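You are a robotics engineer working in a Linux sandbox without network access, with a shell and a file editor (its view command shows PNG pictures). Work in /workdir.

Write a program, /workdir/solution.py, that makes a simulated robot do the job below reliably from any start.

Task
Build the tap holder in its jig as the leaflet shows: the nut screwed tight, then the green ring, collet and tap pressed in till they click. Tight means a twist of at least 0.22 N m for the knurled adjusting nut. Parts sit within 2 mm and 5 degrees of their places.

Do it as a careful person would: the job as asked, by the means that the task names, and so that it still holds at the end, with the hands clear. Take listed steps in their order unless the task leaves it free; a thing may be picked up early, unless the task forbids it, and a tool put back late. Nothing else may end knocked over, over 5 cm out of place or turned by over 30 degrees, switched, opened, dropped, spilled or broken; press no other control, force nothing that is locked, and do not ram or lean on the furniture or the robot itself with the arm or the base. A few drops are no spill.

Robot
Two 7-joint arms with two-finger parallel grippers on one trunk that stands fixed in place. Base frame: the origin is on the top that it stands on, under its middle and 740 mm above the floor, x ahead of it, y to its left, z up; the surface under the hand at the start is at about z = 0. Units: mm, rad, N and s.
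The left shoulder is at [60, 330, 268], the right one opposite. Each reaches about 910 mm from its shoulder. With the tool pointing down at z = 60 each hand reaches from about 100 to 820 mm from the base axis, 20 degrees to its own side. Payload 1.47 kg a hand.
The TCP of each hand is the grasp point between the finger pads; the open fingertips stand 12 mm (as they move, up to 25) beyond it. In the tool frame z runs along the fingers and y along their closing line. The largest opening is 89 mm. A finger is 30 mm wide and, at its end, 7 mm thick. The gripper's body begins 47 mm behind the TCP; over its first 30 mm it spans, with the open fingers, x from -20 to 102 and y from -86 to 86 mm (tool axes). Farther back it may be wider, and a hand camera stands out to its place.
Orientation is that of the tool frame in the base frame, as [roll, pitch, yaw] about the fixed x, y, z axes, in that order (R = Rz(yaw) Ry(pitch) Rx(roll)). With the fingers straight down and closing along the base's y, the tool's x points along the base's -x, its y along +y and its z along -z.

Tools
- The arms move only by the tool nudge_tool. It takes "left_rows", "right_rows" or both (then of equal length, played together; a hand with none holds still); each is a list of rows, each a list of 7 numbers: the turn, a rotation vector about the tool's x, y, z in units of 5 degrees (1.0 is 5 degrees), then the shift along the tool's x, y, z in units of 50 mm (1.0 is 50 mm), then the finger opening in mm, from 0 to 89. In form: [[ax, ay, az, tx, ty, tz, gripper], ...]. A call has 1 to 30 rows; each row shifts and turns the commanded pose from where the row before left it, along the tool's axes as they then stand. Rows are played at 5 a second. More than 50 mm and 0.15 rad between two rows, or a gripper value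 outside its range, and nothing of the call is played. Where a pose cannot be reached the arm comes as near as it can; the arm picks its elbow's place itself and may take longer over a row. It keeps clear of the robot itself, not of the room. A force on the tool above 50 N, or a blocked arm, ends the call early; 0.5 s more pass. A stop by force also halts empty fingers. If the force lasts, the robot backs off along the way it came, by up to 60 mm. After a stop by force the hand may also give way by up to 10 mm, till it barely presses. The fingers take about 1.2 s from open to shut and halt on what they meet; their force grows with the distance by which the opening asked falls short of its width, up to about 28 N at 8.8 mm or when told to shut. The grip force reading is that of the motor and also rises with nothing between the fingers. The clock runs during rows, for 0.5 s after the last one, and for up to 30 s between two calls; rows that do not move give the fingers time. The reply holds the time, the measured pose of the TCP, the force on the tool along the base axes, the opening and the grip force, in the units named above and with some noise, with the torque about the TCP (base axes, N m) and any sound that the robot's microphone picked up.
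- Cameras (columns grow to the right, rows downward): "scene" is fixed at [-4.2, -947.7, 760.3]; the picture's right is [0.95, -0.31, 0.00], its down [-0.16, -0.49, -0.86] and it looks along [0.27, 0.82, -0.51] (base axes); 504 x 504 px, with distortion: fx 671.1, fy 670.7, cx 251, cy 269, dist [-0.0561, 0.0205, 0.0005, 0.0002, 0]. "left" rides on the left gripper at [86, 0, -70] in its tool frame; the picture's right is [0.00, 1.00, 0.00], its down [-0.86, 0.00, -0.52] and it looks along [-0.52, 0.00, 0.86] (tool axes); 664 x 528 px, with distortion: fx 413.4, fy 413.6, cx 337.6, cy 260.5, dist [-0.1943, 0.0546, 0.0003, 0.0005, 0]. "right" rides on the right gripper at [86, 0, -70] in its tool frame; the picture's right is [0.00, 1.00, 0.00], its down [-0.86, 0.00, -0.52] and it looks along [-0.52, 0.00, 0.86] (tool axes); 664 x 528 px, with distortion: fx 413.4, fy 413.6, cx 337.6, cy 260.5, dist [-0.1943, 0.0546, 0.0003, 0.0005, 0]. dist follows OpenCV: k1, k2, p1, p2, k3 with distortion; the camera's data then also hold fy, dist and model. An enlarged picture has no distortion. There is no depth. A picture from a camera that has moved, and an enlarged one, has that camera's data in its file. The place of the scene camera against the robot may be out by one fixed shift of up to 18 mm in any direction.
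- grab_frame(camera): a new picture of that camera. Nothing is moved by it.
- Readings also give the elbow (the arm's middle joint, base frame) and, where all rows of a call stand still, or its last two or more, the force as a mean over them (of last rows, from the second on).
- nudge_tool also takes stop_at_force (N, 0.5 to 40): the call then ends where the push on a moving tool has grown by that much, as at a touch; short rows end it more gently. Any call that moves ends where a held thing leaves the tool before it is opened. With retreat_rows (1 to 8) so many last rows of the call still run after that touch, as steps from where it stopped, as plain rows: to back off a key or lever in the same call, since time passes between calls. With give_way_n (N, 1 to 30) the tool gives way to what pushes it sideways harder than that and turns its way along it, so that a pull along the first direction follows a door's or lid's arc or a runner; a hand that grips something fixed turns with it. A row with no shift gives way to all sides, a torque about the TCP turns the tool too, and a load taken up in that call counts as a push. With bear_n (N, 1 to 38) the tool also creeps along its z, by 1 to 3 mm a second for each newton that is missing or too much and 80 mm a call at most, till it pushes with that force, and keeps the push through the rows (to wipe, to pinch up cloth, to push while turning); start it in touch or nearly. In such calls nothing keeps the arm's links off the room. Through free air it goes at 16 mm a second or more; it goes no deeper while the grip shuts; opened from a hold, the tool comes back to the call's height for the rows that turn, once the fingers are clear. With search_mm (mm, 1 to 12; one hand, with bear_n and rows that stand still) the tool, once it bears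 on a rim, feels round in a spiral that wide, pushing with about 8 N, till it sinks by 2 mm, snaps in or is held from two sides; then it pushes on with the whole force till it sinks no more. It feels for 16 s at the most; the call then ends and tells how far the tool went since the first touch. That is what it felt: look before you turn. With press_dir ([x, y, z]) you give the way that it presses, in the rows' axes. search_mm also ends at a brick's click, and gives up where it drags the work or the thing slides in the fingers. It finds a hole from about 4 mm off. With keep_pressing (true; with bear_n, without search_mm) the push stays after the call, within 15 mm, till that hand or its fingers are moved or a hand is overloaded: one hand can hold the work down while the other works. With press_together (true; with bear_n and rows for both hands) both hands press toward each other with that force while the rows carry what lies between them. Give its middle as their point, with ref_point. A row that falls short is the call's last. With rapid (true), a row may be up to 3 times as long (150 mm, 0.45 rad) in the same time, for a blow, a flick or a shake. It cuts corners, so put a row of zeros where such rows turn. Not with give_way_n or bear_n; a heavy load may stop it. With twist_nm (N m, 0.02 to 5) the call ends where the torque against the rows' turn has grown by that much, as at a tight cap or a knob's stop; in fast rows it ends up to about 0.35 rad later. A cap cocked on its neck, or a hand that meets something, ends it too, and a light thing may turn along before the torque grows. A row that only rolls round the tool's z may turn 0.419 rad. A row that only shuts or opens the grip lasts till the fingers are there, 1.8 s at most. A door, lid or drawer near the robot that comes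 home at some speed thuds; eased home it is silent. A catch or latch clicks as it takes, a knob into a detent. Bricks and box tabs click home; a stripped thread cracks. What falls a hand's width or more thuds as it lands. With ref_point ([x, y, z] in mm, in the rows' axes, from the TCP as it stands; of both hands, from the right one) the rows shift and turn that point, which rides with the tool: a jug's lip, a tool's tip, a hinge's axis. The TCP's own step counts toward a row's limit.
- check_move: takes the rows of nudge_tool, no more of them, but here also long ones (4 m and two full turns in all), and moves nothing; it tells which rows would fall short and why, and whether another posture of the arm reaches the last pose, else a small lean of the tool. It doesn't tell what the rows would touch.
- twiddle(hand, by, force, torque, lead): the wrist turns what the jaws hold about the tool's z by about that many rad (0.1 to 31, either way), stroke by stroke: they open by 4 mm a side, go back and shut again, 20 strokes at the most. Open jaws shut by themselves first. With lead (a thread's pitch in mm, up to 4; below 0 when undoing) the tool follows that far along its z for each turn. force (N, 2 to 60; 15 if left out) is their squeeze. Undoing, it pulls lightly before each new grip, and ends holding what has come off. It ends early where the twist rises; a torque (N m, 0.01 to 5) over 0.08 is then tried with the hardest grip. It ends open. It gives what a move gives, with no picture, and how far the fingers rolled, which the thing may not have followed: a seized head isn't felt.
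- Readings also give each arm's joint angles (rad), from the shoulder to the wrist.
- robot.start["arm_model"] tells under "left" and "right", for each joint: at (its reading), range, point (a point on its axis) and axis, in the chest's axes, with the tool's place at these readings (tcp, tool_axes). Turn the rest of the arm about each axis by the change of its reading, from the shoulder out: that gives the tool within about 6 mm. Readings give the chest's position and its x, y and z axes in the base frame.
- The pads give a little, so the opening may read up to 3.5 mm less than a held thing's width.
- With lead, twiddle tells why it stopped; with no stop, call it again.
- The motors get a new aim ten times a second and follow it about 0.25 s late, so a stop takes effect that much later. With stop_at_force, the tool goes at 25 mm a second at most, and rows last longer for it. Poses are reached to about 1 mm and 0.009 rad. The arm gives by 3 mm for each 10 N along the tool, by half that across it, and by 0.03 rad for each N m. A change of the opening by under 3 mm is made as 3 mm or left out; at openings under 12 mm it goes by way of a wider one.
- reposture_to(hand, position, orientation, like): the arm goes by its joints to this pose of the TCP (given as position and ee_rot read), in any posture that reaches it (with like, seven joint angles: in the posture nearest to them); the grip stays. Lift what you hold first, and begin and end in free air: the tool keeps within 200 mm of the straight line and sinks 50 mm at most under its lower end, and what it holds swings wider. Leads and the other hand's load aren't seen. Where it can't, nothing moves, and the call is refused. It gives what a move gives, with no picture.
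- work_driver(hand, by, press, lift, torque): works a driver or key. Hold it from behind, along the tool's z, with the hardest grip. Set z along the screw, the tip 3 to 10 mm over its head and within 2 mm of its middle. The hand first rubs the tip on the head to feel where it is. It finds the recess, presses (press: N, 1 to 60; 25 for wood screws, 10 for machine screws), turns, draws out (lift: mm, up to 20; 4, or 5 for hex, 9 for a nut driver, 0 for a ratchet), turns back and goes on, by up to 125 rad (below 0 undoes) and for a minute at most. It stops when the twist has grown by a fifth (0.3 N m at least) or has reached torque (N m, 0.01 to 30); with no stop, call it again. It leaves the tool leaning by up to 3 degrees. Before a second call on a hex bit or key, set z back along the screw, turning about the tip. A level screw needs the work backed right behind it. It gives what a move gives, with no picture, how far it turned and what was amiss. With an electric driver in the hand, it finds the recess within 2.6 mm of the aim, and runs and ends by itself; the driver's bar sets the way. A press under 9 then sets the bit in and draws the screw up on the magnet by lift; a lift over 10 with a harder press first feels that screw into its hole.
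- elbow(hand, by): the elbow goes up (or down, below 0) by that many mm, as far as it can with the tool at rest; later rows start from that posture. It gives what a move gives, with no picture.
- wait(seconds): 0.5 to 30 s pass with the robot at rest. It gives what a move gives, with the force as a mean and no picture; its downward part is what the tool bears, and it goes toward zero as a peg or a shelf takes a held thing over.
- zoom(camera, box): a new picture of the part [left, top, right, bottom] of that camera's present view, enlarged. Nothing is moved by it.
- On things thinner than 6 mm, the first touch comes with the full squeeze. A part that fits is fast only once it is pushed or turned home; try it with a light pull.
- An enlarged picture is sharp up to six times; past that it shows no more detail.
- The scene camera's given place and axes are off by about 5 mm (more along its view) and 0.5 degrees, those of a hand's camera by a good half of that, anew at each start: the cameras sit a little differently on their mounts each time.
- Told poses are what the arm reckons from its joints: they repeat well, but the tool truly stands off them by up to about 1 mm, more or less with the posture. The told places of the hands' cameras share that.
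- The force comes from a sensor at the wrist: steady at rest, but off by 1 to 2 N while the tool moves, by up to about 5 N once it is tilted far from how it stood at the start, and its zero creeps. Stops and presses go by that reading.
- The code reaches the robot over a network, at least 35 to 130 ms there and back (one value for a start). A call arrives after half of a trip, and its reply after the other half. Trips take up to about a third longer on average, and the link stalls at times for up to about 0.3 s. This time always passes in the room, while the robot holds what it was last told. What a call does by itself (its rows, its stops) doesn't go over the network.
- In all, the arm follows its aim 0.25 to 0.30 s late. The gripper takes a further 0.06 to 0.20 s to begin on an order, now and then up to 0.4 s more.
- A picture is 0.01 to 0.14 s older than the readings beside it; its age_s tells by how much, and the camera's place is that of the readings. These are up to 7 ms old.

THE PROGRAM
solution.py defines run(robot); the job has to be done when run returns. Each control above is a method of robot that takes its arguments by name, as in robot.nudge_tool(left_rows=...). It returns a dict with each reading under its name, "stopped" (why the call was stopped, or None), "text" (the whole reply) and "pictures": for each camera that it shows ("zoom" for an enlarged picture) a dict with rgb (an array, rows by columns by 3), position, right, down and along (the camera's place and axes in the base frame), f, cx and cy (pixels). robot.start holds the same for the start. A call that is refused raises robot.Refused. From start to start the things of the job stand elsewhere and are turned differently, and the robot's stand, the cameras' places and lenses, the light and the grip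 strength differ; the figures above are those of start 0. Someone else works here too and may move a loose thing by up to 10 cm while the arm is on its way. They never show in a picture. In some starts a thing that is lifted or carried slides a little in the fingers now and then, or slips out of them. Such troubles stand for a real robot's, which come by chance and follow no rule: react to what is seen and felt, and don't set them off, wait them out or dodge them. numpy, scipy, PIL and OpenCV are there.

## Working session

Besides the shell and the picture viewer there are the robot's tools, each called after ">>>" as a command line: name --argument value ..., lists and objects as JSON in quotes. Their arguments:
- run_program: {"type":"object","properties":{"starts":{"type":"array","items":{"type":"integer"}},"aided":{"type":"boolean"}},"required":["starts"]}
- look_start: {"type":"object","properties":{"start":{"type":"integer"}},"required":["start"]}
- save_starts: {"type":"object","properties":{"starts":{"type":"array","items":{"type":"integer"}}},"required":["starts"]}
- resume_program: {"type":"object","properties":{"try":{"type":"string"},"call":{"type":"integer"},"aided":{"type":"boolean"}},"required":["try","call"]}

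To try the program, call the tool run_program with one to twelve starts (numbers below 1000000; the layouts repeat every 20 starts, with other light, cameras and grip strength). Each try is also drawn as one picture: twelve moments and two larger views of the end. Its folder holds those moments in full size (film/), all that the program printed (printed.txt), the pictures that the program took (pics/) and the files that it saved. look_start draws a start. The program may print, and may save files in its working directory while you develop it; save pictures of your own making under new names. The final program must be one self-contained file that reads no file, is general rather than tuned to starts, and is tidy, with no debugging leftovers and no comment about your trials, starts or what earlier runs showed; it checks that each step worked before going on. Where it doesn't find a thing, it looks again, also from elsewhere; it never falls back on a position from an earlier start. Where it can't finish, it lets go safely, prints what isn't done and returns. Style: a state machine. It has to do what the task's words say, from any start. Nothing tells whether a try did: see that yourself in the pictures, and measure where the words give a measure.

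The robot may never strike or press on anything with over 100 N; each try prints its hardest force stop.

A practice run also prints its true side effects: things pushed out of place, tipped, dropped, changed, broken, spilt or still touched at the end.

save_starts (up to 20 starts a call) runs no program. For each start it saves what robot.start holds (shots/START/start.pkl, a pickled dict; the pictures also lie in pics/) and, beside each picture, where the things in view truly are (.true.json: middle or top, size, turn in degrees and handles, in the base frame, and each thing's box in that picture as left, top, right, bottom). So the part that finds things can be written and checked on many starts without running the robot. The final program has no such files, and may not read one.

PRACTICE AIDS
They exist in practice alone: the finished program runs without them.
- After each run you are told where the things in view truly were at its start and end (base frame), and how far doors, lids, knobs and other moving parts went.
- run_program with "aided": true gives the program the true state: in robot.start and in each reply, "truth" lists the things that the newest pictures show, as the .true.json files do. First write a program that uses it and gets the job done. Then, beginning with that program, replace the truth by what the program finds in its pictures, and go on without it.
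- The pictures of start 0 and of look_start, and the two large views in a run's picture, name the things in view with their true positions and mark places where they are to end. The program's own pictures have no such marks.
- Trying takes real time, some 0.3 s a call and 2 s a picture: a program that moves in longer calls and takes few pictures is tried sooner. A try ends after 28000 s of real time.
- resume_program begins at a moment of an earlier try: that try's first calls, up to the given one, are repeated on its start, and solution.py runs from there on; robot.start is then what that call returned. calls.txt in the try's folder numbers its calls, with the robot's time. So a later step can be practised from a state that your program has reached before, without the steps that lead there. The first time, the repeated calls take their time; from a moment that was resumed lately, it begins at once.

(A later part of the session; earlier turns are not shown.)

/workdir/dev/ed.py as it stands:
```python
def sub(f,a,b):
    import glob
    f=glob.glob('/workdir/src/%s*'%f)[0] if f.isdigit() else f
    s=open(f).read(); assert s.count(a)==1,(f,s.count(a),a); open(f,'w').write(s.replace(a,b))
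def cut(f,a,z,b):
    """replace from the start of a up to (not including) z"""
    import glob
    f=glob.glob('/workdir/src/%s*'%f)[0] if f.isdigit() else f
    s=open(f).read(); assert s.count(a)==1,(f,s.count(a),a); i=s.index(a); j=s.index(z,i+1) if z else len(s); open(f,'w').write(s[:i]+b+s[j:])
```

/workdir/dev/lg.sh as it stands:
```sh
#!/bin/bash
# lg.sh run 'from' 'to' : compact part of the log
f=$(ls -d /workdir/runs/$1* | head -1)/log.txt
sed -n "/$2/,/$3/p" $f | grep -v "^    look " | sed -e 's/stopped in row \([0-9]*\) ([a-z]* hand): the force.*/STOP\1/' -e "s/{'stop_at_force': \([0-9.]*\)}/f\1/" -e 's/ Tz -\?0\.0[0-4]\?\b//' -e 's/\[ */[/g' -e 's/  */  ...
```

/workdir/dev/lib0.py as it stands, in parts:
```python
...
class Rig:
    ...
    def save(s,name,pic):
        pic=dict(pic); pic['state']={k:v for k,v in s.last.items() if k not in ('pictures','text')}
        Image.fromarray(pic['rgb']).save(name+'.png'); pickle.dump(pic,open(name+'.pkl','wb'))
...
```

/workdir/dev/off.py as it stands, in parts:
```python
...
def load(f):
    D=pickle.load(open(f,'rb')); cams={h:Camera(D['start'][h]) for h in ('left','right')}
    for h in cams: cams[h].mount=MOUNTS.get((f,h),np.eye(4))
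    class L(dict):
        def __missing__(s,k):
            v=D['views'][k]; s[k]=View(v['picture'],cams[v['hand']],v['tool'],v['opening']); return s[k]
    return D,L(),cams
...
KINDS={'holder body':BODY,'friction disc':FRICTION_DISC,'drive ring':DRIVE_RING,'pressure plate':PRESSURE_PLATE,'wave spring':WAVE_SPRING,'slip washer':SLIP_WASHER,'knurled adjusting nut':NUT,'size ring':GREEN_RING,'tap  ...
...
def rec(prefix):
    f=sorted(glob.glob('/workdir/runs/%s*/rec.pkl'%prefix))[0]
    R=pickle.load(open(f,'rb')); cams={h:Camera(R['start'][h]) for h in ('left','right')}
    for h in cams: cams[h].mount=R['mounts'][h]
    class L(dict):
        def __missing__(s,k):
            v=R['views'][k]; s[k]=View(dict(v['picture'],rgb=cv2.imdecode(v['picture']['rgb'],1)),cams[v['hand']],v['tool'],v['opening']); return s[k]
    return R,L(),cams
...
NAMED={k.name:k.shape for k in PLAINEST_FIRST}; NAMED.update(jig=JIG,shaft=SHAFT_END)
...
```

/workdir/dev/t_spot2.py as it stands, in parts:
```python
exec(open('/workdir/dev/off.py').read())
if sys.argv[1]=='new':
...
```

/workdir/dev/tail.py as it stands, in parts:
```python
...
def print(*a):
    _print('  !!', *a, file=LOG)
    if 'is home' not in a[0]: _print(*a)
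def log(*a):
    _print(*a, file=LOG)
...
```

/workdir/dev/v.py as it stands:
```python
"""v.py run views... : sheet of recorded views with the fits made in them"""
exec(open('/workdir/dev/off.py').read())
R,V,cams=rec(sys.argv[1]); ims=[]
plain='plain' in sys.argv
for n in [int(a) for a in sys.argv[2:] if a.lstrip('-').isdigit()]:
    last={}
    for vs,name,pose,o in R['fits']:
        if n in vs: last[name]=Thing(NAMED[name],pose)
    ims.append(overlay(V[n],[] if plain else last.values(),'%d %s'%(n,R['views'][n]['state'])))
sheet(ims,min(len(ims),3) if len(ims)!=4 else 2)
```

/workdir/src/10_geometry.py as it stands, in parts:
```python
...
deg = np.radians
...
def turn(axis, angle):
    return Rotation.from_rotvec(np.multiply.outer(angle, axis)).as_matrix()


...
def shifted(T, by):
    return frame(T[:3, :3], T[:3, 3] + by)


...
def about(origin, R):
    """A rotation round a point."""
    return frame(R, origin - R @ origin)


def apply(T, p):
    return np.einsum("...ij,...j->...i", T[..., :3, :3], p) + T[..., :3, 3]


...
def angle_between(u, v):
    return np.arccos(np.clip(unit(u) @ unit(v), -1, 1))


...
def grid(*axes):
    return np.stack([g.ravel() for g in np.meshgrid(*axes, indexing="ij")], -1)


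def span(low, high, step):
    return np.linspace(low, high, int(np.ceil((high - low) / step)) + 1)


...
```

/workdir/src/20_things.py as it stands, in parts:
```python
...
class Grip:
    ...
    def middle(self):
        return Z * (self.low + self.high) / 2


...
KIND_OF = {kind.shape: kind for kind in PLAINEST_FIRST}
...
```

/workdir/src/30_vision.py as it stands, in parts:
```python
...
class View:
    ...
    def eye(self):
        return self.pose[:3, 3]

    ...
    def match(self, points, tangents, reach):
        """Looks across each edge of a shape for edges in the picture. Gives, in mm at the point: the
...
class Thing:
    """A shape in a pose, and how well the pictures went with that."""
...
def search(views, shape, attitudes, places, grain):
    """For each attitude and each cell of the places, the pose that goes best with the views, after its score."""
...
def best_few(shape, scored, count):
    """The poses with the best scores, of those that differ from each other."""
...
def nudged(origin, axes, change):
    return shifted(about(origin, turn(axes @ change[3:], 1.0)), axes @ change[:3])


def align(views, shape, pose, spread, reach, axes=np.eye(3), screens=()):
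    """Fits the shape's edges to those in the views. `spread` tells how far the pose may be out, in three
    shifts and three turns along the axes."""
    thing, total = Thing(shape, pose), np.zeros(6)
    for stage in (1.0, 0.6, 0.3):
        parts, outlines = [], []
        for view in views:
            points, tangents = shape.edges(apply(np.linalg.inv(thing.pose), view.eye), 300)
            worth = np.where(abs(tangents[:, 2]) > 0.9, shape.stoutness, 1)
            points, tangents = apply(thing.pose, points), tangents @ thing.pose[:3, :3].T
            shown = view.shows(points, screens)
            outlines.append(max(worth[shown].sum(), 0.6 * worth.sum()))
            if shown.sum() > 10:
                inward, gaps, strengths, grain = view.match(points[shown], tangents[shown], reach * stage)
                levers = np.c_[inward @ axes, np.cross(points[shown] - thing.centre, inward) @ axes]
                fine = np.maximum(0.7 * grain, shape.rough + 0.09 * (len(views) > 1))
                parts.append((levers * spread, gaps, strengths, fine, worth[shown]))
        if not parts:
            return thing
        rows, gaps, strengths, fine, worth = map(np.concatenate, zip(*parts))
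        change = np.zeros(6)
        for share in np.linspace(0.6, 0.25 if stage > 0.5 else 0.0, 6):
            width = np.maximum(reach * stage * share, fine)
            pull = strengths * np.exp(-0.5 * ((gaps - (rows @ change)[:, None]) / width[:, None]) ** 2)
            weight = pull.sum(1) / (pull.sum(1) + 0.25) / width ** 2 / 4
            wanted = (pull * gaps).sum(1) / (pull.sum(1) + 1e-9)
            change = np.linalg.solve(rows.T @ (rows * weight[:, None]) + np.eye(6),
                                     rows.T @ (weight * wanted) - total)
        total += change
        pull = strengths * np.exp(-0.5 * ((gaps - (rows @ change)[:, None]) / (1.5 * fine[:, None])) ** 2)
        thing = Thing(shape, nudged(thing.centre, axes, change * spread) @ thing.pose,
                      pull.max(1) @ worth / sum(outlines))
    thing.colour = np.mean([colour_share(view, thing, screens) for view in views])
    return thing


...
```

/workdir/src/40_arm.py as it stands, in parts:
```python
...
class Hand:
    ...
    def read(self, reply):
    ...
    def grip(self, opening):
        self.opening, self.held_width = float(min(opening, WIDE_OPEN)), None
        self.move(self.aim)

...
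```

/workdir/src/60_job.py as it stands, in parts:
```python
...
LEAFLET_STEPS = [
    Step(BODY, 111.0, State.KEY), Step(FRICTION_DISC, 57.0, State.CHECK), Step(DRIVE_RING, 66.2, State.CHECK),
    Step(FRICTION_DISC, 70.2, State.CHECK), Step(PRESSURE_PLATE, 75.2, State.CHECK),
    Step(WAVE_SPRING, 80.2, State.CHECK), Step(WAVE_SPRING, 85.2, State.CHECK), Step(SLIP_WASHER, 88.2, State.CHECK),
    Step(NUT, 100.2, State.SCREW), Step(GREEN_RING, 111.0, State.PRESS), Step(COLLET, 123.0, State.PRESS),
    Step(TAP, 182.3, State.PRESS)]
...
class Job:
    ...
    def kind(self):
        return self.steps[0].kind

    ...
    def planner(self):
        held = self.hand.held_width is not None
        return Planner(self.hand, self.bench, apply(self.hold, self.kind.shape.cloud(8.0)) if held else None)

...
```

```bash
cd /workdir; N=44 dev/lg.sh 031_start119 '== PRESS collet' 'xxxx' | cut -c1-150; echo ...; dev/lg.sh 031_start119 '== INSERT tap' 'xxxx' | wc -l;  N=1000 dev/lg.sh 031_start119 '== INSERT tap' 'xxxx' | tail -32 | cut -c1-150
```

```text
== PRESS collet call 631 clock 1030 tries 3 real 1409 cpu 97
 #632 r n3 [299.6 49.8 162.1] r[-0.1 0.2 167.9] w35.7 F [0.1 0.2 -0.6] 
 #633 r n1 [299.6 49.8 162. ] r[-0.1 0.2 167.9] w0.0 F [-0.2 0.3 -0.3] 
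 #634 r n3 [299.9 50.5 152.1] r[-0.1 0.2 167.9] w0.0 F [0.1 -0.1 -0.2] f4.0 
 #635 r n10 [299.9 50.5 148.6] r[-0.1 0.1 167.9] w0.0 F [-0.4 0. 0.4] f4.0 STOP7
 #636 r n6 [300. 50.7 148.6] r[-0.1 0.1 167.9] w0.0 F [-0.3 0. 0.3] f4.0 STOP4
 #637 r n1 [300.2 50.9 148.4] r[-0.2 0.2 167.9] w0.0 F [-0.7 0.2 3.7] 
 #638 r n1 [300.2 51. 148.3] r[-0.2 0.2 167.9] w0.0 F [-2.1 -1.8 9.6] 
 #639 r n1 [300. 51.1 148.2] r[-0.3 0.4 167.9] w0.0 F [-1.3 -2. 12.6] 
 #640 r n1 [299.9 50.8 147.4] r[-0.4 0.3 167.9] w0.0 F [-3.5 -2.6 17. ] heard: snap
 #641 r n3 [299.6 49.8 148.2] r[-0.1 0.2 167.9] w0.0 F [0.1 0.1 -0.4] 
== CHECK collet call 641 clock 1042 tries 3 real 1437 cpu 97
 #642 r n3 [300.7 50.3 152.7] r[-0.2 -0.3 167.8] w0.0 F [0.1 0.1 -0.3] 
 #643 r n11 [300.7 50.1 147.5] r[-0.1 -0.3 167.9] w0.0 F [-0.4 -0.2 0.4] f4.0 STOP8
 #644 r n5 [300.9 50.2 147.5] r[-0.1 -0.3 167.9] w0.0 F [-0.3 -0.1 0.6] f4.0 STOP4
 #645 r n2 [299.9 49.8 167.6] r[-0.1 -0.3 167.9] w0.0 F [0. 0. -0.1] 
 !! the collet is home (-0.1 mm)
== FIND tap call 645 clock 1047 tries 1 real 1447 cpu 97
 #646 r n1 [299.9 49.9 167.5] r[-0.1 -0.3 167.9] w88.7 F [0. 0. -0.1] 
 #647 r n1 [300.2 50. 200. ] r[-0.2 -0.3 167.9] w88.7 F [0.1 -0.1 -0.1] 
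 #648 r repos n0 [374.5 -258.2 199.6] r[0.1 -0.1 180. ] w88.7 F [0.1 0.3 -0.4] 
 #650 r n1 [374.7 -258.5 187.6] r[0. -0.1 180. ] w88.7 F [0. 0.2 -0.2] 
 #652 r n1 [374.1 -258.3 200.5] r[0. 0. 180.] w88.7 F [0.1 0. -0.1] 
 #653 r repos n0 [336.8 -220.8 199.9] r[0. -0.1 -90. ] w88.7 F [0. 0. -0.4] 
 #655 r n1 [336.1 -221.3 187.4] r[0. -0.1 -90. ] w88.7 F [0.1 0.1 -0.3] 
 fit tap [336.3 -258. 52. ] ax[-0. -0. 1.] (0.75 0.90) moved [-0.01 -0. 0.01]
 make_out tap [336.3 -258. 52. ] ax[-0. -0. 1.] (0.75 0.90) t1.1
== GRASP tap call 656 clock 1059 tries 1 real 1458 cpu 99
 grasp [336.3 -258. 91.4] r[0. 0. -140.] lean 0 hold [0. 0. 81.9] open 28 w 12 cost 0.2 t0.3
 #657 r n1 [336. -220.9 187.8] r[0. -0.1 -90. ] w27.3 F [0.1 0.1 -0.3] 
 #658 r n1 [336.2 -221.3 200. ] r[0.1 -0.1 -90. ] w27.3 F [-0.2 0. -0.4] 
 #659 r repos n0 [336.1 -258.2 199.9] r[-0.1 0.1 -140.1] w27.3 F [0.1 0.1 -0.1] 
 #661 r n2 [336.2 -257.9 159.9] r[-0.2 0. -139.9] w27.3 F [0. 0.3 -0.3] 
 fit tap [336.8 -257.7 52.2] ax[-0. -0. 1.] (0.82 0.87) moved [0.47 0.31 0.22]
 #664 r n3 [336.3 -257.7 127.6] r[-0.1 0. -139.9] w27.3 F [-0.2 0.3 -0.3] 
 #665 r n8 [336.9 -257.7 96.5] r[-0.1 0.1 -139.9] w27.3 F [0. -0.1 -0.1] f6.0 
 #666 r n4 [336.8 -258. 92.3] r[-0.1 0.1 -139.9] w27.3 F [-0.1 0.1 0.1] f4.0 
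 #667 r n1 [336.9 -258. 92.2] r[-0.1 0.1 -139.9] w11.6 F [0. -0.1 -0.2] 
 #668 r n4 [336.5 -258.4 146.7] r[-0.1 0.1 -139.9] w11.6 F [0.1 0. -0.9] 
== INSERT tap call 668 clock 1074 tries 1 real 1468 cpu 99
 #670 r n14 [299.2 50.5 261.3] r[-0.1 0.1 -139.9] w11.6 F [-0.1 -0.1 -0.7] 
 carry True t0.1
 hold [-2.68 -0.24 85.67] [-0.01 -0. -1. ] was [0.1 0. 82.48] [0. 0. -1.] [0.57 0.58 0.38 0.39 0.34]
 mouth collet [300.6 50.4 108.5] ax[0. 0. 1.] (0.74 0.61) [0.74 0.74 0.74 0.74 0.36]
...
200
 mouth collet [300.4 50. 108.2] ax[0. 0. 1.] (0.72 0.60) [0.72 0.72 0.72 0.72 0.36]
 #836 r n4 [299.3 49.8 211.5] r[0.1 7.9 -144.2] w11.3 F [0.2 0.9 -0.5] 
 #837 r n11 [299.2 48.6 200.6] r[0.4 7.8 -100.3] w11.3 F [0.3 0. -0.8] f7.0 
 #838 r n3 [299. 48.6 193.7] r[0.4 7.8 -100.4] w11.3 F [0.3 0.3 -0.8] f4.0 
 #839 r n12 [299.6 48.5 180. ] r[0.4 7.8 -100.4] w11.3 F [0. 0.1 -0.2] f4.0 STOP12
 #840 r n3 [299.7 48.5 180. ] r[0.4 7.8 -100.4] w11.3 F [0.1 0.2 0. ] f4.0 STOP3
 #841 r n1 [299.7 48.5 179.9] r[0.4 7.8 -100.4] w25.2 F [0.1 0.2 -0.3] 
 #842 r n5 [298.6 43.5 226. ] r[0.4 7.8 -100.4] w25.2 F [-0.1 0.5 -0.4] 
== PRESS tap call 842 clock 1328 tries 5 real 1907 cpu 119
 #843 r n2 [299.8 50. 221.2] r[0. 0. -100.5] w25.2 F [0.1 0.1 -0.6] 
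 #844 r n1 [299.8 50.1 221.2] r[0. 0. -100.5] w0.0 F [0.2 0. -0.5] 
 #845 r n3 [300.1 50.1 211. ] r[0. 0. -100.5] w0.0 F [0.2 0.2 -0.4] f4.0 
 #846 r n10 [300.2 50.6 207.6] r[0. 0. -100.5] w0.0 F [0.1 0.1 0.1] f4.0 STOP9
 #847 r n6 [300.4 50.4 207.6] r[0. 0. -100.5] w0.0 F [0.1 0.4 0.4] f4.0 STOP5
 #848 r n1 [300.9 51.1 207.9] r[0. 0.1 -100.5] w0.0 F [-0.1 0.1 3.2] 
 #849 r n1 [300.3 50.8 207.6] r[0.2 0.3 -100.5] w0.0 F [0. -0.1 8.1] 
 #850 r n1 [300.8 51. 207.6] r[0.2 0.4 -100.4] w0.0 F [-0.2 -0.2 11.2] 
 #851 r n1 [300.9 51.1 207.5] r[0.3 0.6 -100.5] w0.0 F [-0.2 -0.4 15.9] 
 #852 r n1 [301. 51. 207.5] r[0.4 0.7 -100.4] w0.0 F [-0.4 -0.3 18.7] 
 #853 r n1 [300.7 51.1 207.4] r[0.6 0.9 -100.5] w0.0 F [-0.1 -0.5 23.2] 
 #854 r n1 [300.3 50.3 206.4] r[0.6 1. -100.4] w0.0 F [-0.8 -1.4 25.3] heard: snap
 #855 r n4 [300. 50.1 207.1] r[0. 0. -100.5] w0.0 F [0.2 0.2 -0.3] 
== CHECK tap call 855 clock 1342 tries 5 real 1939 cpu 119
 #856 r n3 [300. 50.2 211.7] r[0. 0. -100.5] w0.0 F [0.3 0.1 -0.3] 
 #857 r n10 [300.9 50.7 206.4] r[0. 0. -100.5] w0.0 F [0.2 0.1 0. ] f4.0 STOP9
 #858 r n5 [301. 50.7 206.4] r[-0.1 0. -100.5] w0.0 F [0.1 0.2 0. ] f4.0 STOP5
 #859 r n2 [300.6 50.3 227.6] r[0. 0.1 -100.5] w0.0 F [0.3 0.2 -0.7] 
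 !! the tap is home (-0.5 mm)
== FINISH call 859 clock 1348 tries 0 real 1949 cpu 119
 !! the tap holder is built
 #860 r repos n0 [150.8 -680.6 400. ] r[-0.2 0. 135.1] w0.0 F [0.3 0. -0.6] 
mounts [(array([-3.21, 2.13, -0.72]), array([0.03, 0.05, -0.04])), (array([3.39, -2.76, -4.48]), array([-0.19, -0.1 , 0.02]))]
```

```bash
cd /workdir && N=1000 dev/lg.sh 031_start119 '== INSERT tap' 'xxxx' | grep -E "hold|mouth|n11|==" | cut -c1-130 | sed -e 's/ was .*\] \[\(.*\)$/ [\1/' | head -40; grep -n "look" runs/031_start119/log.txt | sed -n '/./p' | tail -32 | head -3
```

```text
== INSERT tap call 668 clock 1074 tries 1 real 1468 cpu 99
 hold [-2.68 -0.24 85.67] [-0.01 -0. -1. ] [0.57 0.58 0.38 0.39 0.34]
 mouth collet [300.6 50.4 108.5] ax[0. 0. 1.] (0.74 0.61) [0.74 0.74 0.74 0.74 0.36]
 hold [-4.13 -0.24 87.55] [-0.05 0. -1. ] [0.61 0.58 0.32 0.32 0.31]
 mouth collet [300.2 50.1 108.5] ax[0. 0. 1.] (0.73 0.58) [0.73 0.73 0.73 0.42 0.33]
 #675 r n11 [303.2 58.1 205.4] r[0.4 -2.6 -111.9] w11.6 F [0.7 -1.4 3.8] f7.0 
 hold [-5.61 -0.11 89.38] [-0.04 -0. -1. ] [0.59 0.4 0.44 0.35 0.39]
 mouth collet [300.5 50.4 108.6] ax[0. 0. 1.] (0.69 0.56) [0.69 0.69 0.69 0.39 0.34]
 #681 r n11 [307. 56.2 205.3] r[-0.1 -2.3 -139.7] w11.6 F [-0.9 0. 1.9] f7.0 
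 hold [-6.94 -0.28 90.67] [-0.03 0. -1. ] [0.6 0.57 0.37 0.38 0.59]
 mouth collet [300.5 50.2 108.5] ax[0. 0. 1.] (0.74 0.59) [0.74 0.73 0.74 0.72 0.31]
 #687 r n11 [302.6 58.3 205.3] r[0.1 -1.7 -111.9] w11.6 F [0.3 0. -0.7] f7.0 
 hold [-6.92 -0.16 90.82] [-0.02 0. -1. ] [0.59 0.51 0.45 0.36 0.52]
 mouth collet [300.4 50.1 108.5] ax[0. 0. 1.] (0.73 0.52) [0.73 0.73 0.73 0.45 0.33]
 #692 r n11 [308.1 57.2 205.7] r[-0. -1.5 -140. ] w11.6 F [0.1 0.2 -0.7] f7.0 
 hold [-6.14 -0.22 88.24] [-0.02 -0. -1. ] [0.6 0.47 0.39 0.39 0.45]
 mouth collet [300.4 50.6 108.5] ax[0. 0. 1.] (0.73 0.59) [0.73 0.73 0.73 0.73 0.31]
 #697 r n11 [304.1 56.7 205.2] r[0.1 -1. -111.8] w11.6 F [1.4 -1.3 3.6] f7.0 
 hold [-7.51 -0.02 89.63] [-0.01 -0. -1. ] [0.6 0.45 0.46 0.35 0.41]
 mouth collet [300.4 50.1 108.5] ax[0. 0. 1.] (0.73 0.53) [0.73 0.73 0.73 0.46 0.34]
 #703 r n11 [305.2 55.4 205.2] r[-0.1 -0.1 -139.9] w11.6 F [-1. -0.3 2.1] f7.0 
== RECOVER tap call 706 clock 1130 tries 2 real 1565 cpu 104
== INSERT tap call 707 clock 1131 tries 2 real 1566 cpu 104
 hold [-8.84 -0.18 89.94] [0.01 0. -1. ] [0.6 0.52 0.44 0.4 0.36]
 mouth collet [300.4 50.3 108.5] ax[0. 0. 1.] (0.74 0.62) [0.74 0.74 0.74 0.74 0.33]
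 #712 r n11 [302.9 57.8 204.9] r[0.2 0.2 -111.9] w11.6 F [0.1 0.1 -0.3] f7.0 
 hold [-8.81 -0.17 89.66] [0.01 -0. -1. ] [0.59 0.54 0.44 0.39 0.26]
 mouth collet [300.5 50.2 108.5] ax[0. 0. 1.] (0.71 0.50) [0.71 0.7 0.71 0.42 0.34]
 #717 r n11 [307.7 55.9 205.3] r[-0.4 0.2 -139.9] w11.6 F [-0.2 0.2 0.1] f7.0 
 hold [-8.25 -0.4 88.83] [0. 0. -1.] [0.63 0.55 0.36 0.43 0.41]
 mouth collet [300.5 50.4 108.5] ax[0. 0. 1.] (0.74 0.59) [0.74 0.74 0.74 0.74 0.32]
 #723 r n11 [303.1 57.2 205.1] r[0.6 0. -111.9] w11.6 F [0.8 -0.1 1.6] f7.0 
 hold [-8.89 0.1 90.05] [0.01 -0. -1. ] [0.61 0.44 0.32 0.41 0.36]
 mouth collet [300.5 50.2 108.5] ax[0. 0. 1.] (0.70 0.53) [0.7 0.7 0.7 0.44 0.35]
 #729 r n11 [307.9 56.8 205.2] r[0.1 0.6 -140. ] w11.6 F [-0.1 0. -0.6] f7.0 
 hold [-8.22 -0.48 88.24] [0.02 -0. -1. ] [0.64 0.59 0.33 0.38 0.51]
 mouth collet [300.4 50.3 108.5] ax[0. 0. 1.] (0.76 0.62) [0.76 0.76 0.76 0.76 0.33]
 #734 r n11 [304.1 54.1 205.1] r[0. 1.4 -112.1] w11.6 F [1.3 -0.9 2.2] f7.0 
 hold [-9.02 -0.25 89.62] [0.01 -0. -1. ] [0.59 0.44 0.37 0.37 0.62]
 mouth collet [300.4 50. 108.5] ax[0. 0. 1.] (0.67 0.54) [0.67 0.68 0.67 0.42 0.34]
734:    look 73 right
765:    look 74 right
769:    look 75 right
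```

```bash
cd /workdir && python3 dev/v.py 031_start119 73 75 82 && cp view/a.png view/b.png && python3 dev/v.py 031_start119 73 75 82 plain && python3 -c "
from PIL import Image
import numpy as np
a=np.array(Image.open('view/a.png'));b=np.array(Image.open('view/b.png'))
Image.fromarray(np.vstack([a,b])).save('view/a.png')"
```

```text
(no output)
```

View /workdir/view/a.png

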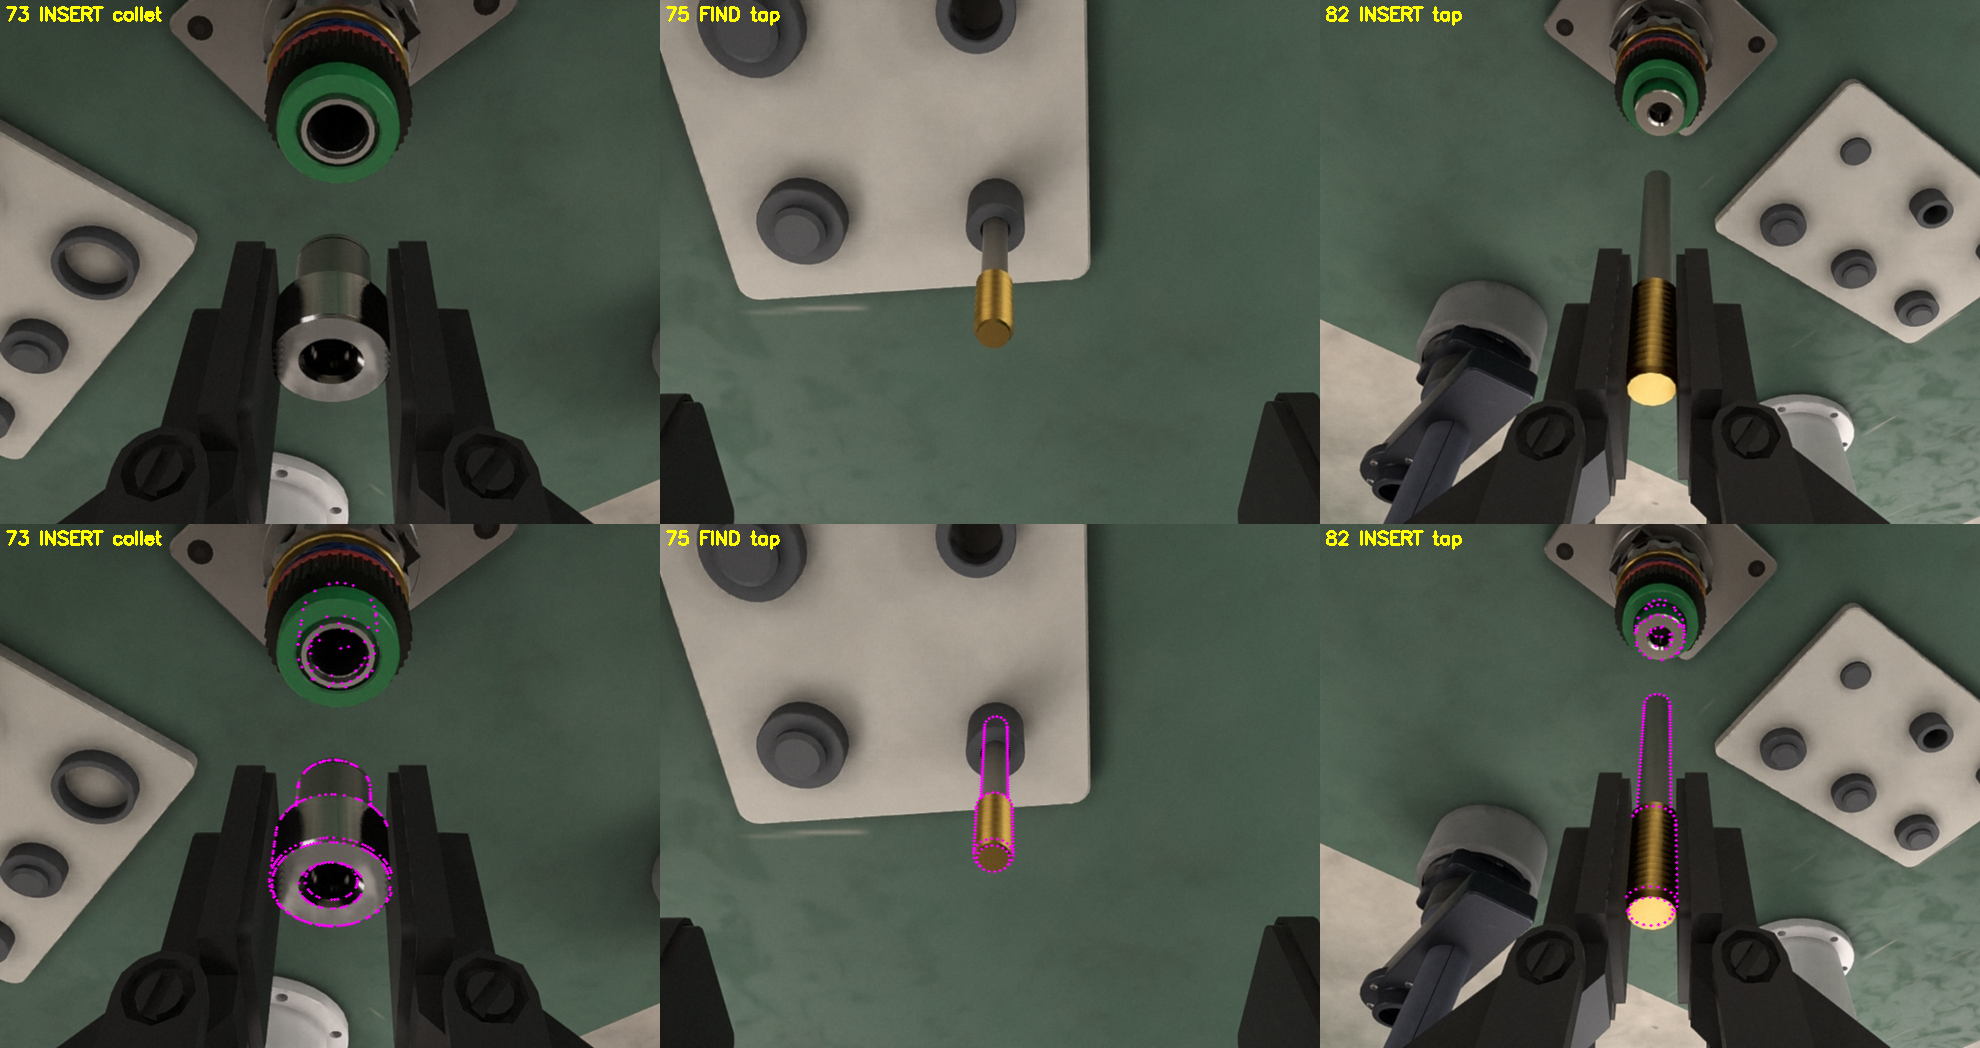

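```bash
cd /workdir && cat > dev/t_slide.py <<'E'
import re,glob,sys,numpy as np
np.set_printoptions(precision=1,suppress=True)
for f in [g for a in sys.argv[1:] for g in sorted(glob.glob('/workdir/runs/%s*/log.txt'%a))]:
    for l in open(f):
        m=re.match(r'== (\w+) (.*) call',l)
        if m: st,kind=m[1],m[2]; n=0
        m=re.match(r'    look (\d+)',l)
        if m: look=m[1]
        m=re.search(r' r\[([^\]]*)\]',l)
        if m and '#' in l: r=np.array(m[1].split(),float)
        if l.startswith('    hold'):
            v=[np.array(x.split(),float) for x in re.findall(r'\[([^\]]*)\]',l)]; n+=1
            g={'tap':70,'holder body':67,'collet':23}.get(kind,3)
            d=v[0]+g*v[1]-v[2]-g*v[3]; a=np.degrees(np.arctan2(v[1][0],-v[1][2])-np.arctan2(v[3][0],-v[3][2])); a=(a+180)%360-180
            if (np.linalg.norm(d)>2.3 or abs(a)>4) and not (kind=='tap' and '119' in f and n>1): print(f[14:26],st[:3],kind[:8],n,'v'+look,'d',d,'rot %.0f'%a,'lean %.0f'%np.degrees(np.arccos(-v[3][2])),'pitch %.0f'%r[1],'%.2f %.2f'%(v[4][0],v[4][1:].max()))
E
python3 dev/t_slide.py 023 024 025 028 030 031
```

```text
023_start42/ INS friction 2 v24 d [ 0.1  0.1 -0.7] rot 5 lean 11 pitch -12 0.79 0.73
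023_start44/ INS holder b 1 v20 d [ 2.6  0.2 12.4] rot 0 lean 11 pitch -12 0.27 0.76
023_start54/ INS tap 1 v68 d [-11.1   0.   17.9] rot 20 lean 11 pitch -12 0.57 0.52
024_start43/ GRA wave spr 5 v27 d [ 0.4 -0.3 -0.8] rot 17 lean 0 pitch 4 0.92 0.87
024_start46/ GRA green ri 2 v24 d [-0.6  0.3 -0. ] rot 11 lean 0 pitch 0 0.88 0.83
024_start46/ GRA green ri 3 v25 d [ 0.  -0.4 -1.8] rot 15 lean 11 pitch 11 0.81 0.75
025_start67/ INS holder b 1 v30 d [-2.2  0.8  1.2] rot 16 lean 11 pitch -12 0.30 0.78
025_start68/ INS holder b 1 v19 d [-1.1 -0.1  3.7] rot -3 lean 0 pitch -0 0.52 0.55
028_start67/ INS holder b 1 v24 d [-5.2 -0.   5. ] rot 15 lean 11 pitch -12 0.18 0.53
028_start67/ INS holder b 2 v25 d [ 4.9  0.8 -3.6] rot 4 lean 0 pitch 3 0.81 0.81
028_start72/ SET collet 2 v65 d [-0.8  0.1  1.8] rot -7 lean 55 pitch 55 0.79 0.76
028_start74/ INS holder b 1 v31 d [-2.8 -0.   0.3] rot 47 lean 11 pitch -12 0.15 0.71
028_start74/ SET holder b 2 v33 d [ 1.7 -0.2 -2.3] rot 1 lean 35 pitch 35 0.46 0.47
028_start80/ INS holder b 1 v35 d [ 17.2   0.2 -12.8] rot 43 lean 11 pitch -12 0.21 0.39
028_start80/ SET holder b 1 v36 d [-16.7   0.2   6. ] rot 25 lean 31 pitch -12 0.38 0.48
028_start80/ SET holder b 2 v37 d [-3.4 -0.4  4. ] rot 2 lean 55 pitch 55 0.52 0.49
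030_start100 INS holder b 1 v36 d [-8.2 -0.3  8.5] rot 39 lean 11 pitch -12 0.15 0.53
030_start100 SET holder b 1 v37 d [ 2.2  0.7 -2.8] rot 1 lean 27 pitch -12 0.56 0.53
030_start100 INS drive ri 1 v50 d [-1.7  0.   2.1] rot 0 lean 24 pitch -25 0.67 0.66
030_start101 SET collet 1 v59 d [-0.8  0.2  1.4] rot -7 lean 55 pitch -34 0.81 0.82
030_start101 SET collet 2 v60 d [ 0.8  0.6 -0.8] rot 7 lean 49 pitch 48 0.93 0.87
030_start106 INS tap 1 v81 d [-1.5  1.3  1.3] rot 0 lean 0 pitch 0 0.54 0.45
030_start110 INS tap 1 v73 d [-2.6 -0.3  1.7] rot -1 lean 0 pitch 0 0.51 0.53
030_start111 INS drive ri 1 v27 d [-0.1 -0.3  4. ] rot 0 lean 0 pitch 0 0.60 0.54
031_start108 INS collet 1 v71 d [-2.1  0.   1.9] rot 0 lean 18 pitch -18 0.66 0.66
031_start115 INS holder b 1 v20 d [2.3 0.4 7. ] rot 2 lean 0 pitch -0 0.31 0.75
031_start115 SET collet 1 v67 d [-0.4  0.2  1.9] rot -8 lean 55 pitch -35 0.70 0.41
031_start115 SET collet 2 v68 d [ 0.8  0.4 -1.1] rot 8 lean 47 pitch 48 0.84 0.78
031_start115 INS tap 1 v76 d [-1.  -0.   2.2] rot 0 lean 0 pitch 0 0.59 0.51
031_start117 INS holder b 1 v26 d [-13.   -0.5  29.9] rot 44 lean 11 pitch -12 0.12 0.39
031_start117 INS holder b 1 v32 d [-5.  -0.2  5.8] rot 26 lean 18 pitch -18 0.15 0.56
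031_start117 INS holder b 2 v33 d [ 2.6  0.8 -4.8] rot -1 lean 8 pitch 8 0.54 0.80
031_start119 INS drive ri 1 v28 d [-1.7  0.2  2.2] rot 0 lean 11 pitch -12 0.56 0.54
031_start119 SET collet 1 v63 d [-1.1 -0.1  2.6] rot -4 lean 39 pitch 51 0.72 0.71
031_start119 INS tap 1 v77 d [-3.5 -0.2  3.2] rot -1 lean 0 pitch 0 0.57 0.58
031_start119 INS tap 1 v90 d [ 2.1 -0.  -1.8] rot 1 lean 0 pitch 1 0.62 0.49
031_start120 SET collet 2 v74 d [-0.5  0.2  1.8] rot -6 lean 55 pitch 55 0.74 0.73
031_start124 SET collet 1 v66 d [-1.2  0.1  2.8] rot 0 lean 115 pitch 26 0.73 0.73
031_start127 INS holder b 1 v24 d [-8.9 -0.1 10.5] rot 13 lean 11 pitch -12 0.25 0.50
031_start127 INS holder b 2 v25 d [ 7.7  0.1 -9.4] rot 6 lean 0 pitch 1 0.69 0.83
```

```bash
cd /workdir && python3 - <<'E'
exec(open('/workdir/dev/ed.py').read())
sub('30','''def align(views, shape, pose, spread, reach, axes=np.eye(3), screens=()):
    """Fits the shape's edges to those in the views. `spread` tells how far the pose may be out, in three
    shifts and three turns along the axes."""
    thing, total = Thing(shape, pose), np.zeros(6)
    for stage in (1.0, 0.6, 0.3):
        parts, outlines = [], []
''','''def align(views, shape, pose, spread, reach, axes=np.eye(3), pivot=None, screens=()):
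    """Fits the shape's edges to those in the views. `spread` tells how far the pose may be out, in three
    shifts along the axes and three turns round the pivot, which is a point of the shape or else its middle."""
    thing, total = Thing(shape, pose), np.zeros(6)
    for stage in (1.0, 0.6, 0.3):
        parts, outlines = [], []
        origin = thing.centre if pivot is None else apply(thing.pose, pivot)
''')
sub('30','np.cross(points[shown] - thing.centre, inward)','np.cross(points[shown] - origin, inward)')
sub('30','nudged(thing.centre, axes, change * spread)','nudged(origin, axes, change * spread)')
E
cat > dev/t_hold.py <<'E'
exec(open('/workdir/dev/off.py').read())
import collections
def old(view,shape,grip,hold):
    tool=view.tool; pose, axes = tool @ hold, tool[:3, :3]; middle = apply(pose, grip.middle)
    attitudes = [shifted(about(middle, turn(axes[:, 1], a)) @ pose, -middle) for a in deg(np.arange(-48, 49, 4))]
    places = middle + grid(span(-15, 15, 1), [0], span(-15, 15 + shape.height / 5, 1)) @ axes.T
    starts=best_few(shape, search([view], shape, attitudes, places, 1.5), 4)
    expected, *others = (align([view], shape, start, [2.5, 0.7, 2.5, 0.005, 0.1, 0.005], 2.5, axes) for start in (pose, *starts))
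    res=[max([expected, *others], key=lambda fit: fit.outline + 0.1 * (fit is expected))]
    places = middle + grid([0], [0], span(-15, 15 + shape.height / 5, 1)) @ axes.T
    starts=best_few(shape, search([view], shape, attitudes, places, 1.5), 2)
    free=max([expected,*others],key=lambda f:f.outline)
    for sx,sa in (0.3,0.1),(0.15,0.1),(0.15,0.02),(0.07,0.02):
        fits=[align([view], shape, start, [sx, 0.7, 2.5, 0.005, sa, 0.005], 2.5, axes, grip.middle) for start in (pose,*starts)]
        slid=max(fits,key=lambda f:f.outline+0.04*(f is fits[0]))
        res.append(slid if slid.outline>free.outline-0.1 else free)
    return res,free
out=[]
for a in sys.argv[2:]:
  for f in sorted(glob.glob('/workdir/runs/%s*/rec.pkl'%a)):
    run=os.path.basename(os.path.dirname(f)); R,V,cams=rec(run)
    M=[m for c,m in sorted(R['marks'].items()) if m['state']=='INSERT']
    firsts=[i for i,v in enumerate(R['views']) if v['state'].startswith('INSERT') and R['views'][i-1]['state'].startswith('GRASP')]
    for i in firsts:
        v=R['views'][i]; view=V[i]; name=v['state'][7:]; kind=KIND_OF[NAMED[name]]
        g=R['views'][i-1]['tool']
        ms=[m for m in M if m['hold'] is not None and LEAFLET_STEPS[-m['steps']].kind is kind and m['hands'][m['hand']]['held_width'] and angle_between(m['hands'][m['hand']]['aim'][:3,0],g[:3,0])<.05 and np.linalg.norm((m['hands'][m['hand']]['aim']-g)[:2,3])<60]
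        T=[t for t in v['truth'] or [] if KINDS.get(t['name']) is kind and np.linalg.norm(view.tool[:3,3]-t['centre'])<70]
        if not ms or not T: continue
        hold=ms[0]['hold']; res,free=old(view,kind.shape,kind.grips[0],hold)
        t=min(T,key=lambda t:np.linalg.norm(view.tool[:3,3]-t['centre']))
        out.append(dict(run=run,i=i,name=name,tool=view.tool,truth=t,poses=[view.tool@hold]+[r.pose for r in res],outl=[r.outline for r in res]+[free.outline]))
pickle.dump(out,open('/tmp/hold%s.pkl'%sys.argv[1],'wb'))
E
(time python3 dev/t_hold.py a 028 025 ) 2>&1 | tail -4 & python3 dev/t_hold.py b 030 031; wait
cat > /tmp/ev.py <<'E'
exec(open('/workdir/dev/off.py').read())
import collections
D=collections.defaultdict(list)
for o in pickle.load(open('/tmp/holda.pkl','rb'))+pickle.load(open('/tmp/holdb.pkl','rb')):
    sh=NAMED[o['name']]; t=o['truth']
    if t['tilt']>4: continue
    D[o['name']].append([np.r_[(apply(p,sh.middle)-t['centre'])@o['tool'][:3,:3],np.degrees(p[:3,2]@o['tool'][:3,0]-o['poses'][0][:3,2]@o['tool'][:3,0]),t['tilt']] for p in o['poses']])
for k,v in D.items():
    v=np.array(v); print('%-15s n%d'%(k,len(v)),'x mean',v[:,:,0].mean(0),'sd',v[:,:,0].std(0),'| tilt',v[:,1:,3].mean(0),v[:,1:,3].std(0),'true %.1f'%v[:,0,4].mean())
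E
python3 /tmp/ev.py
```

```text
real	1m8.448s
user	1m5.760s
sys	0m0.786s
holder body     n26 x mean [ 0.06 -0.19 -0.14 -0.07 -0.07 -0.01] sd [0.42 0.44 0.42 0.41 0.41 0.41] | tilt [-0.2  -0.02  0.06  0.06  0.13] [0.54 0.18 0.22 0.22 0.26] true 0.2
friction disc   n61 x mean [-0.08 -0.33 -0.23 -0.15 -0.15 -0.1 ] sd [0.62 0.57 0.57 0.59 0.59 0.61] | tilt [ 0.16  0.07 -0.   -0.   -0.05] [0.19 0.23 0.29 0.28 0.34] true 0.0
drive ring      n30 x mean [ 0.08 -0.45  0.02  0.06  0.06  0.08] sd [0.48 0.67 0.48 0.48 0.48 0.48] | tilt [-0.49 -0.62 -0.64 -0.37 -0.37] [0.74 0.72 0.72 0.48 0.48] true 0.1
pressure plate  n30 x mean [0.07 0.17 0.15 0.11 0.11 0.13] sd [0.54 0.41 0.42 0.47 0.47 0.53] | tilt [0.1  0.12 0.16 0.15 0.14] [0.4  0.37 0.35 0.34 0.48] true 0.1
wave spring     n59 x mean [-0.19 -0.41 -0.27 -0.23 -0.21 -0.2 ] sd [0.56 0.5  0.52 0.54 0.54 0.55] | tilt [1.33 1.17 1.12 0.89 0.88] [0.25 0.32 0.36 0.29 0.31] true 0.0
slip washer     n29 x mean [-0.11 -0.24 -0.19 -0.15 -0.15 -0.12] sd [0.56 0.51 0.52 0.54 0.54 0.56] | tilt [0.24 0.2  0.15 0.15 0.12] [0.13 0.13 0.17 0.17 0.2 ] true 0.0
adjusting nut   n28 x mean [-0.04 -0.61 -0.16 -0.08 -0.08 -0.05] sd [0.5  0.47 0.46 0.48 0.48 0.5 ] | tilt [ 0.14 -0.03 -0.07 -0.06 -0.07] [0.2  0.23 0.25 0.23 0.25] true 0.0
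green ring      n29 x mean [-0.42 -0.69 -0.6  -0.51 -0.5  -0.45] sd [0.45 0.4  0.38 0.41 0.41 0.44] | tilt [0.65 0.56 0.48 0.47 0.42] [0.26 0.21 0.23 0.22 0.25] true 0.2
collet          n25 x mean [ 0.04 -0.6  -0.26 -0.16 -0.12 -0.1 ] sd [0.74 0.72 0.58 0.69 0.69 0.74] | tilt [1.28 1.11 1.04 0.9  0.88] [0.44 0.59 0.59 0.5  0.51] true 0.1
tap             n25 x mean [ 0.15 -0.5  -0.18 -0.19 -0.17 -0.17] sd [0.5  0.94 0.47 0.47 0.47 0.47] | tilt [0.48 0.68 0.68 0.64 0.64] [0.44 0.23 0.25 0.23 0.24] true 0.0
```

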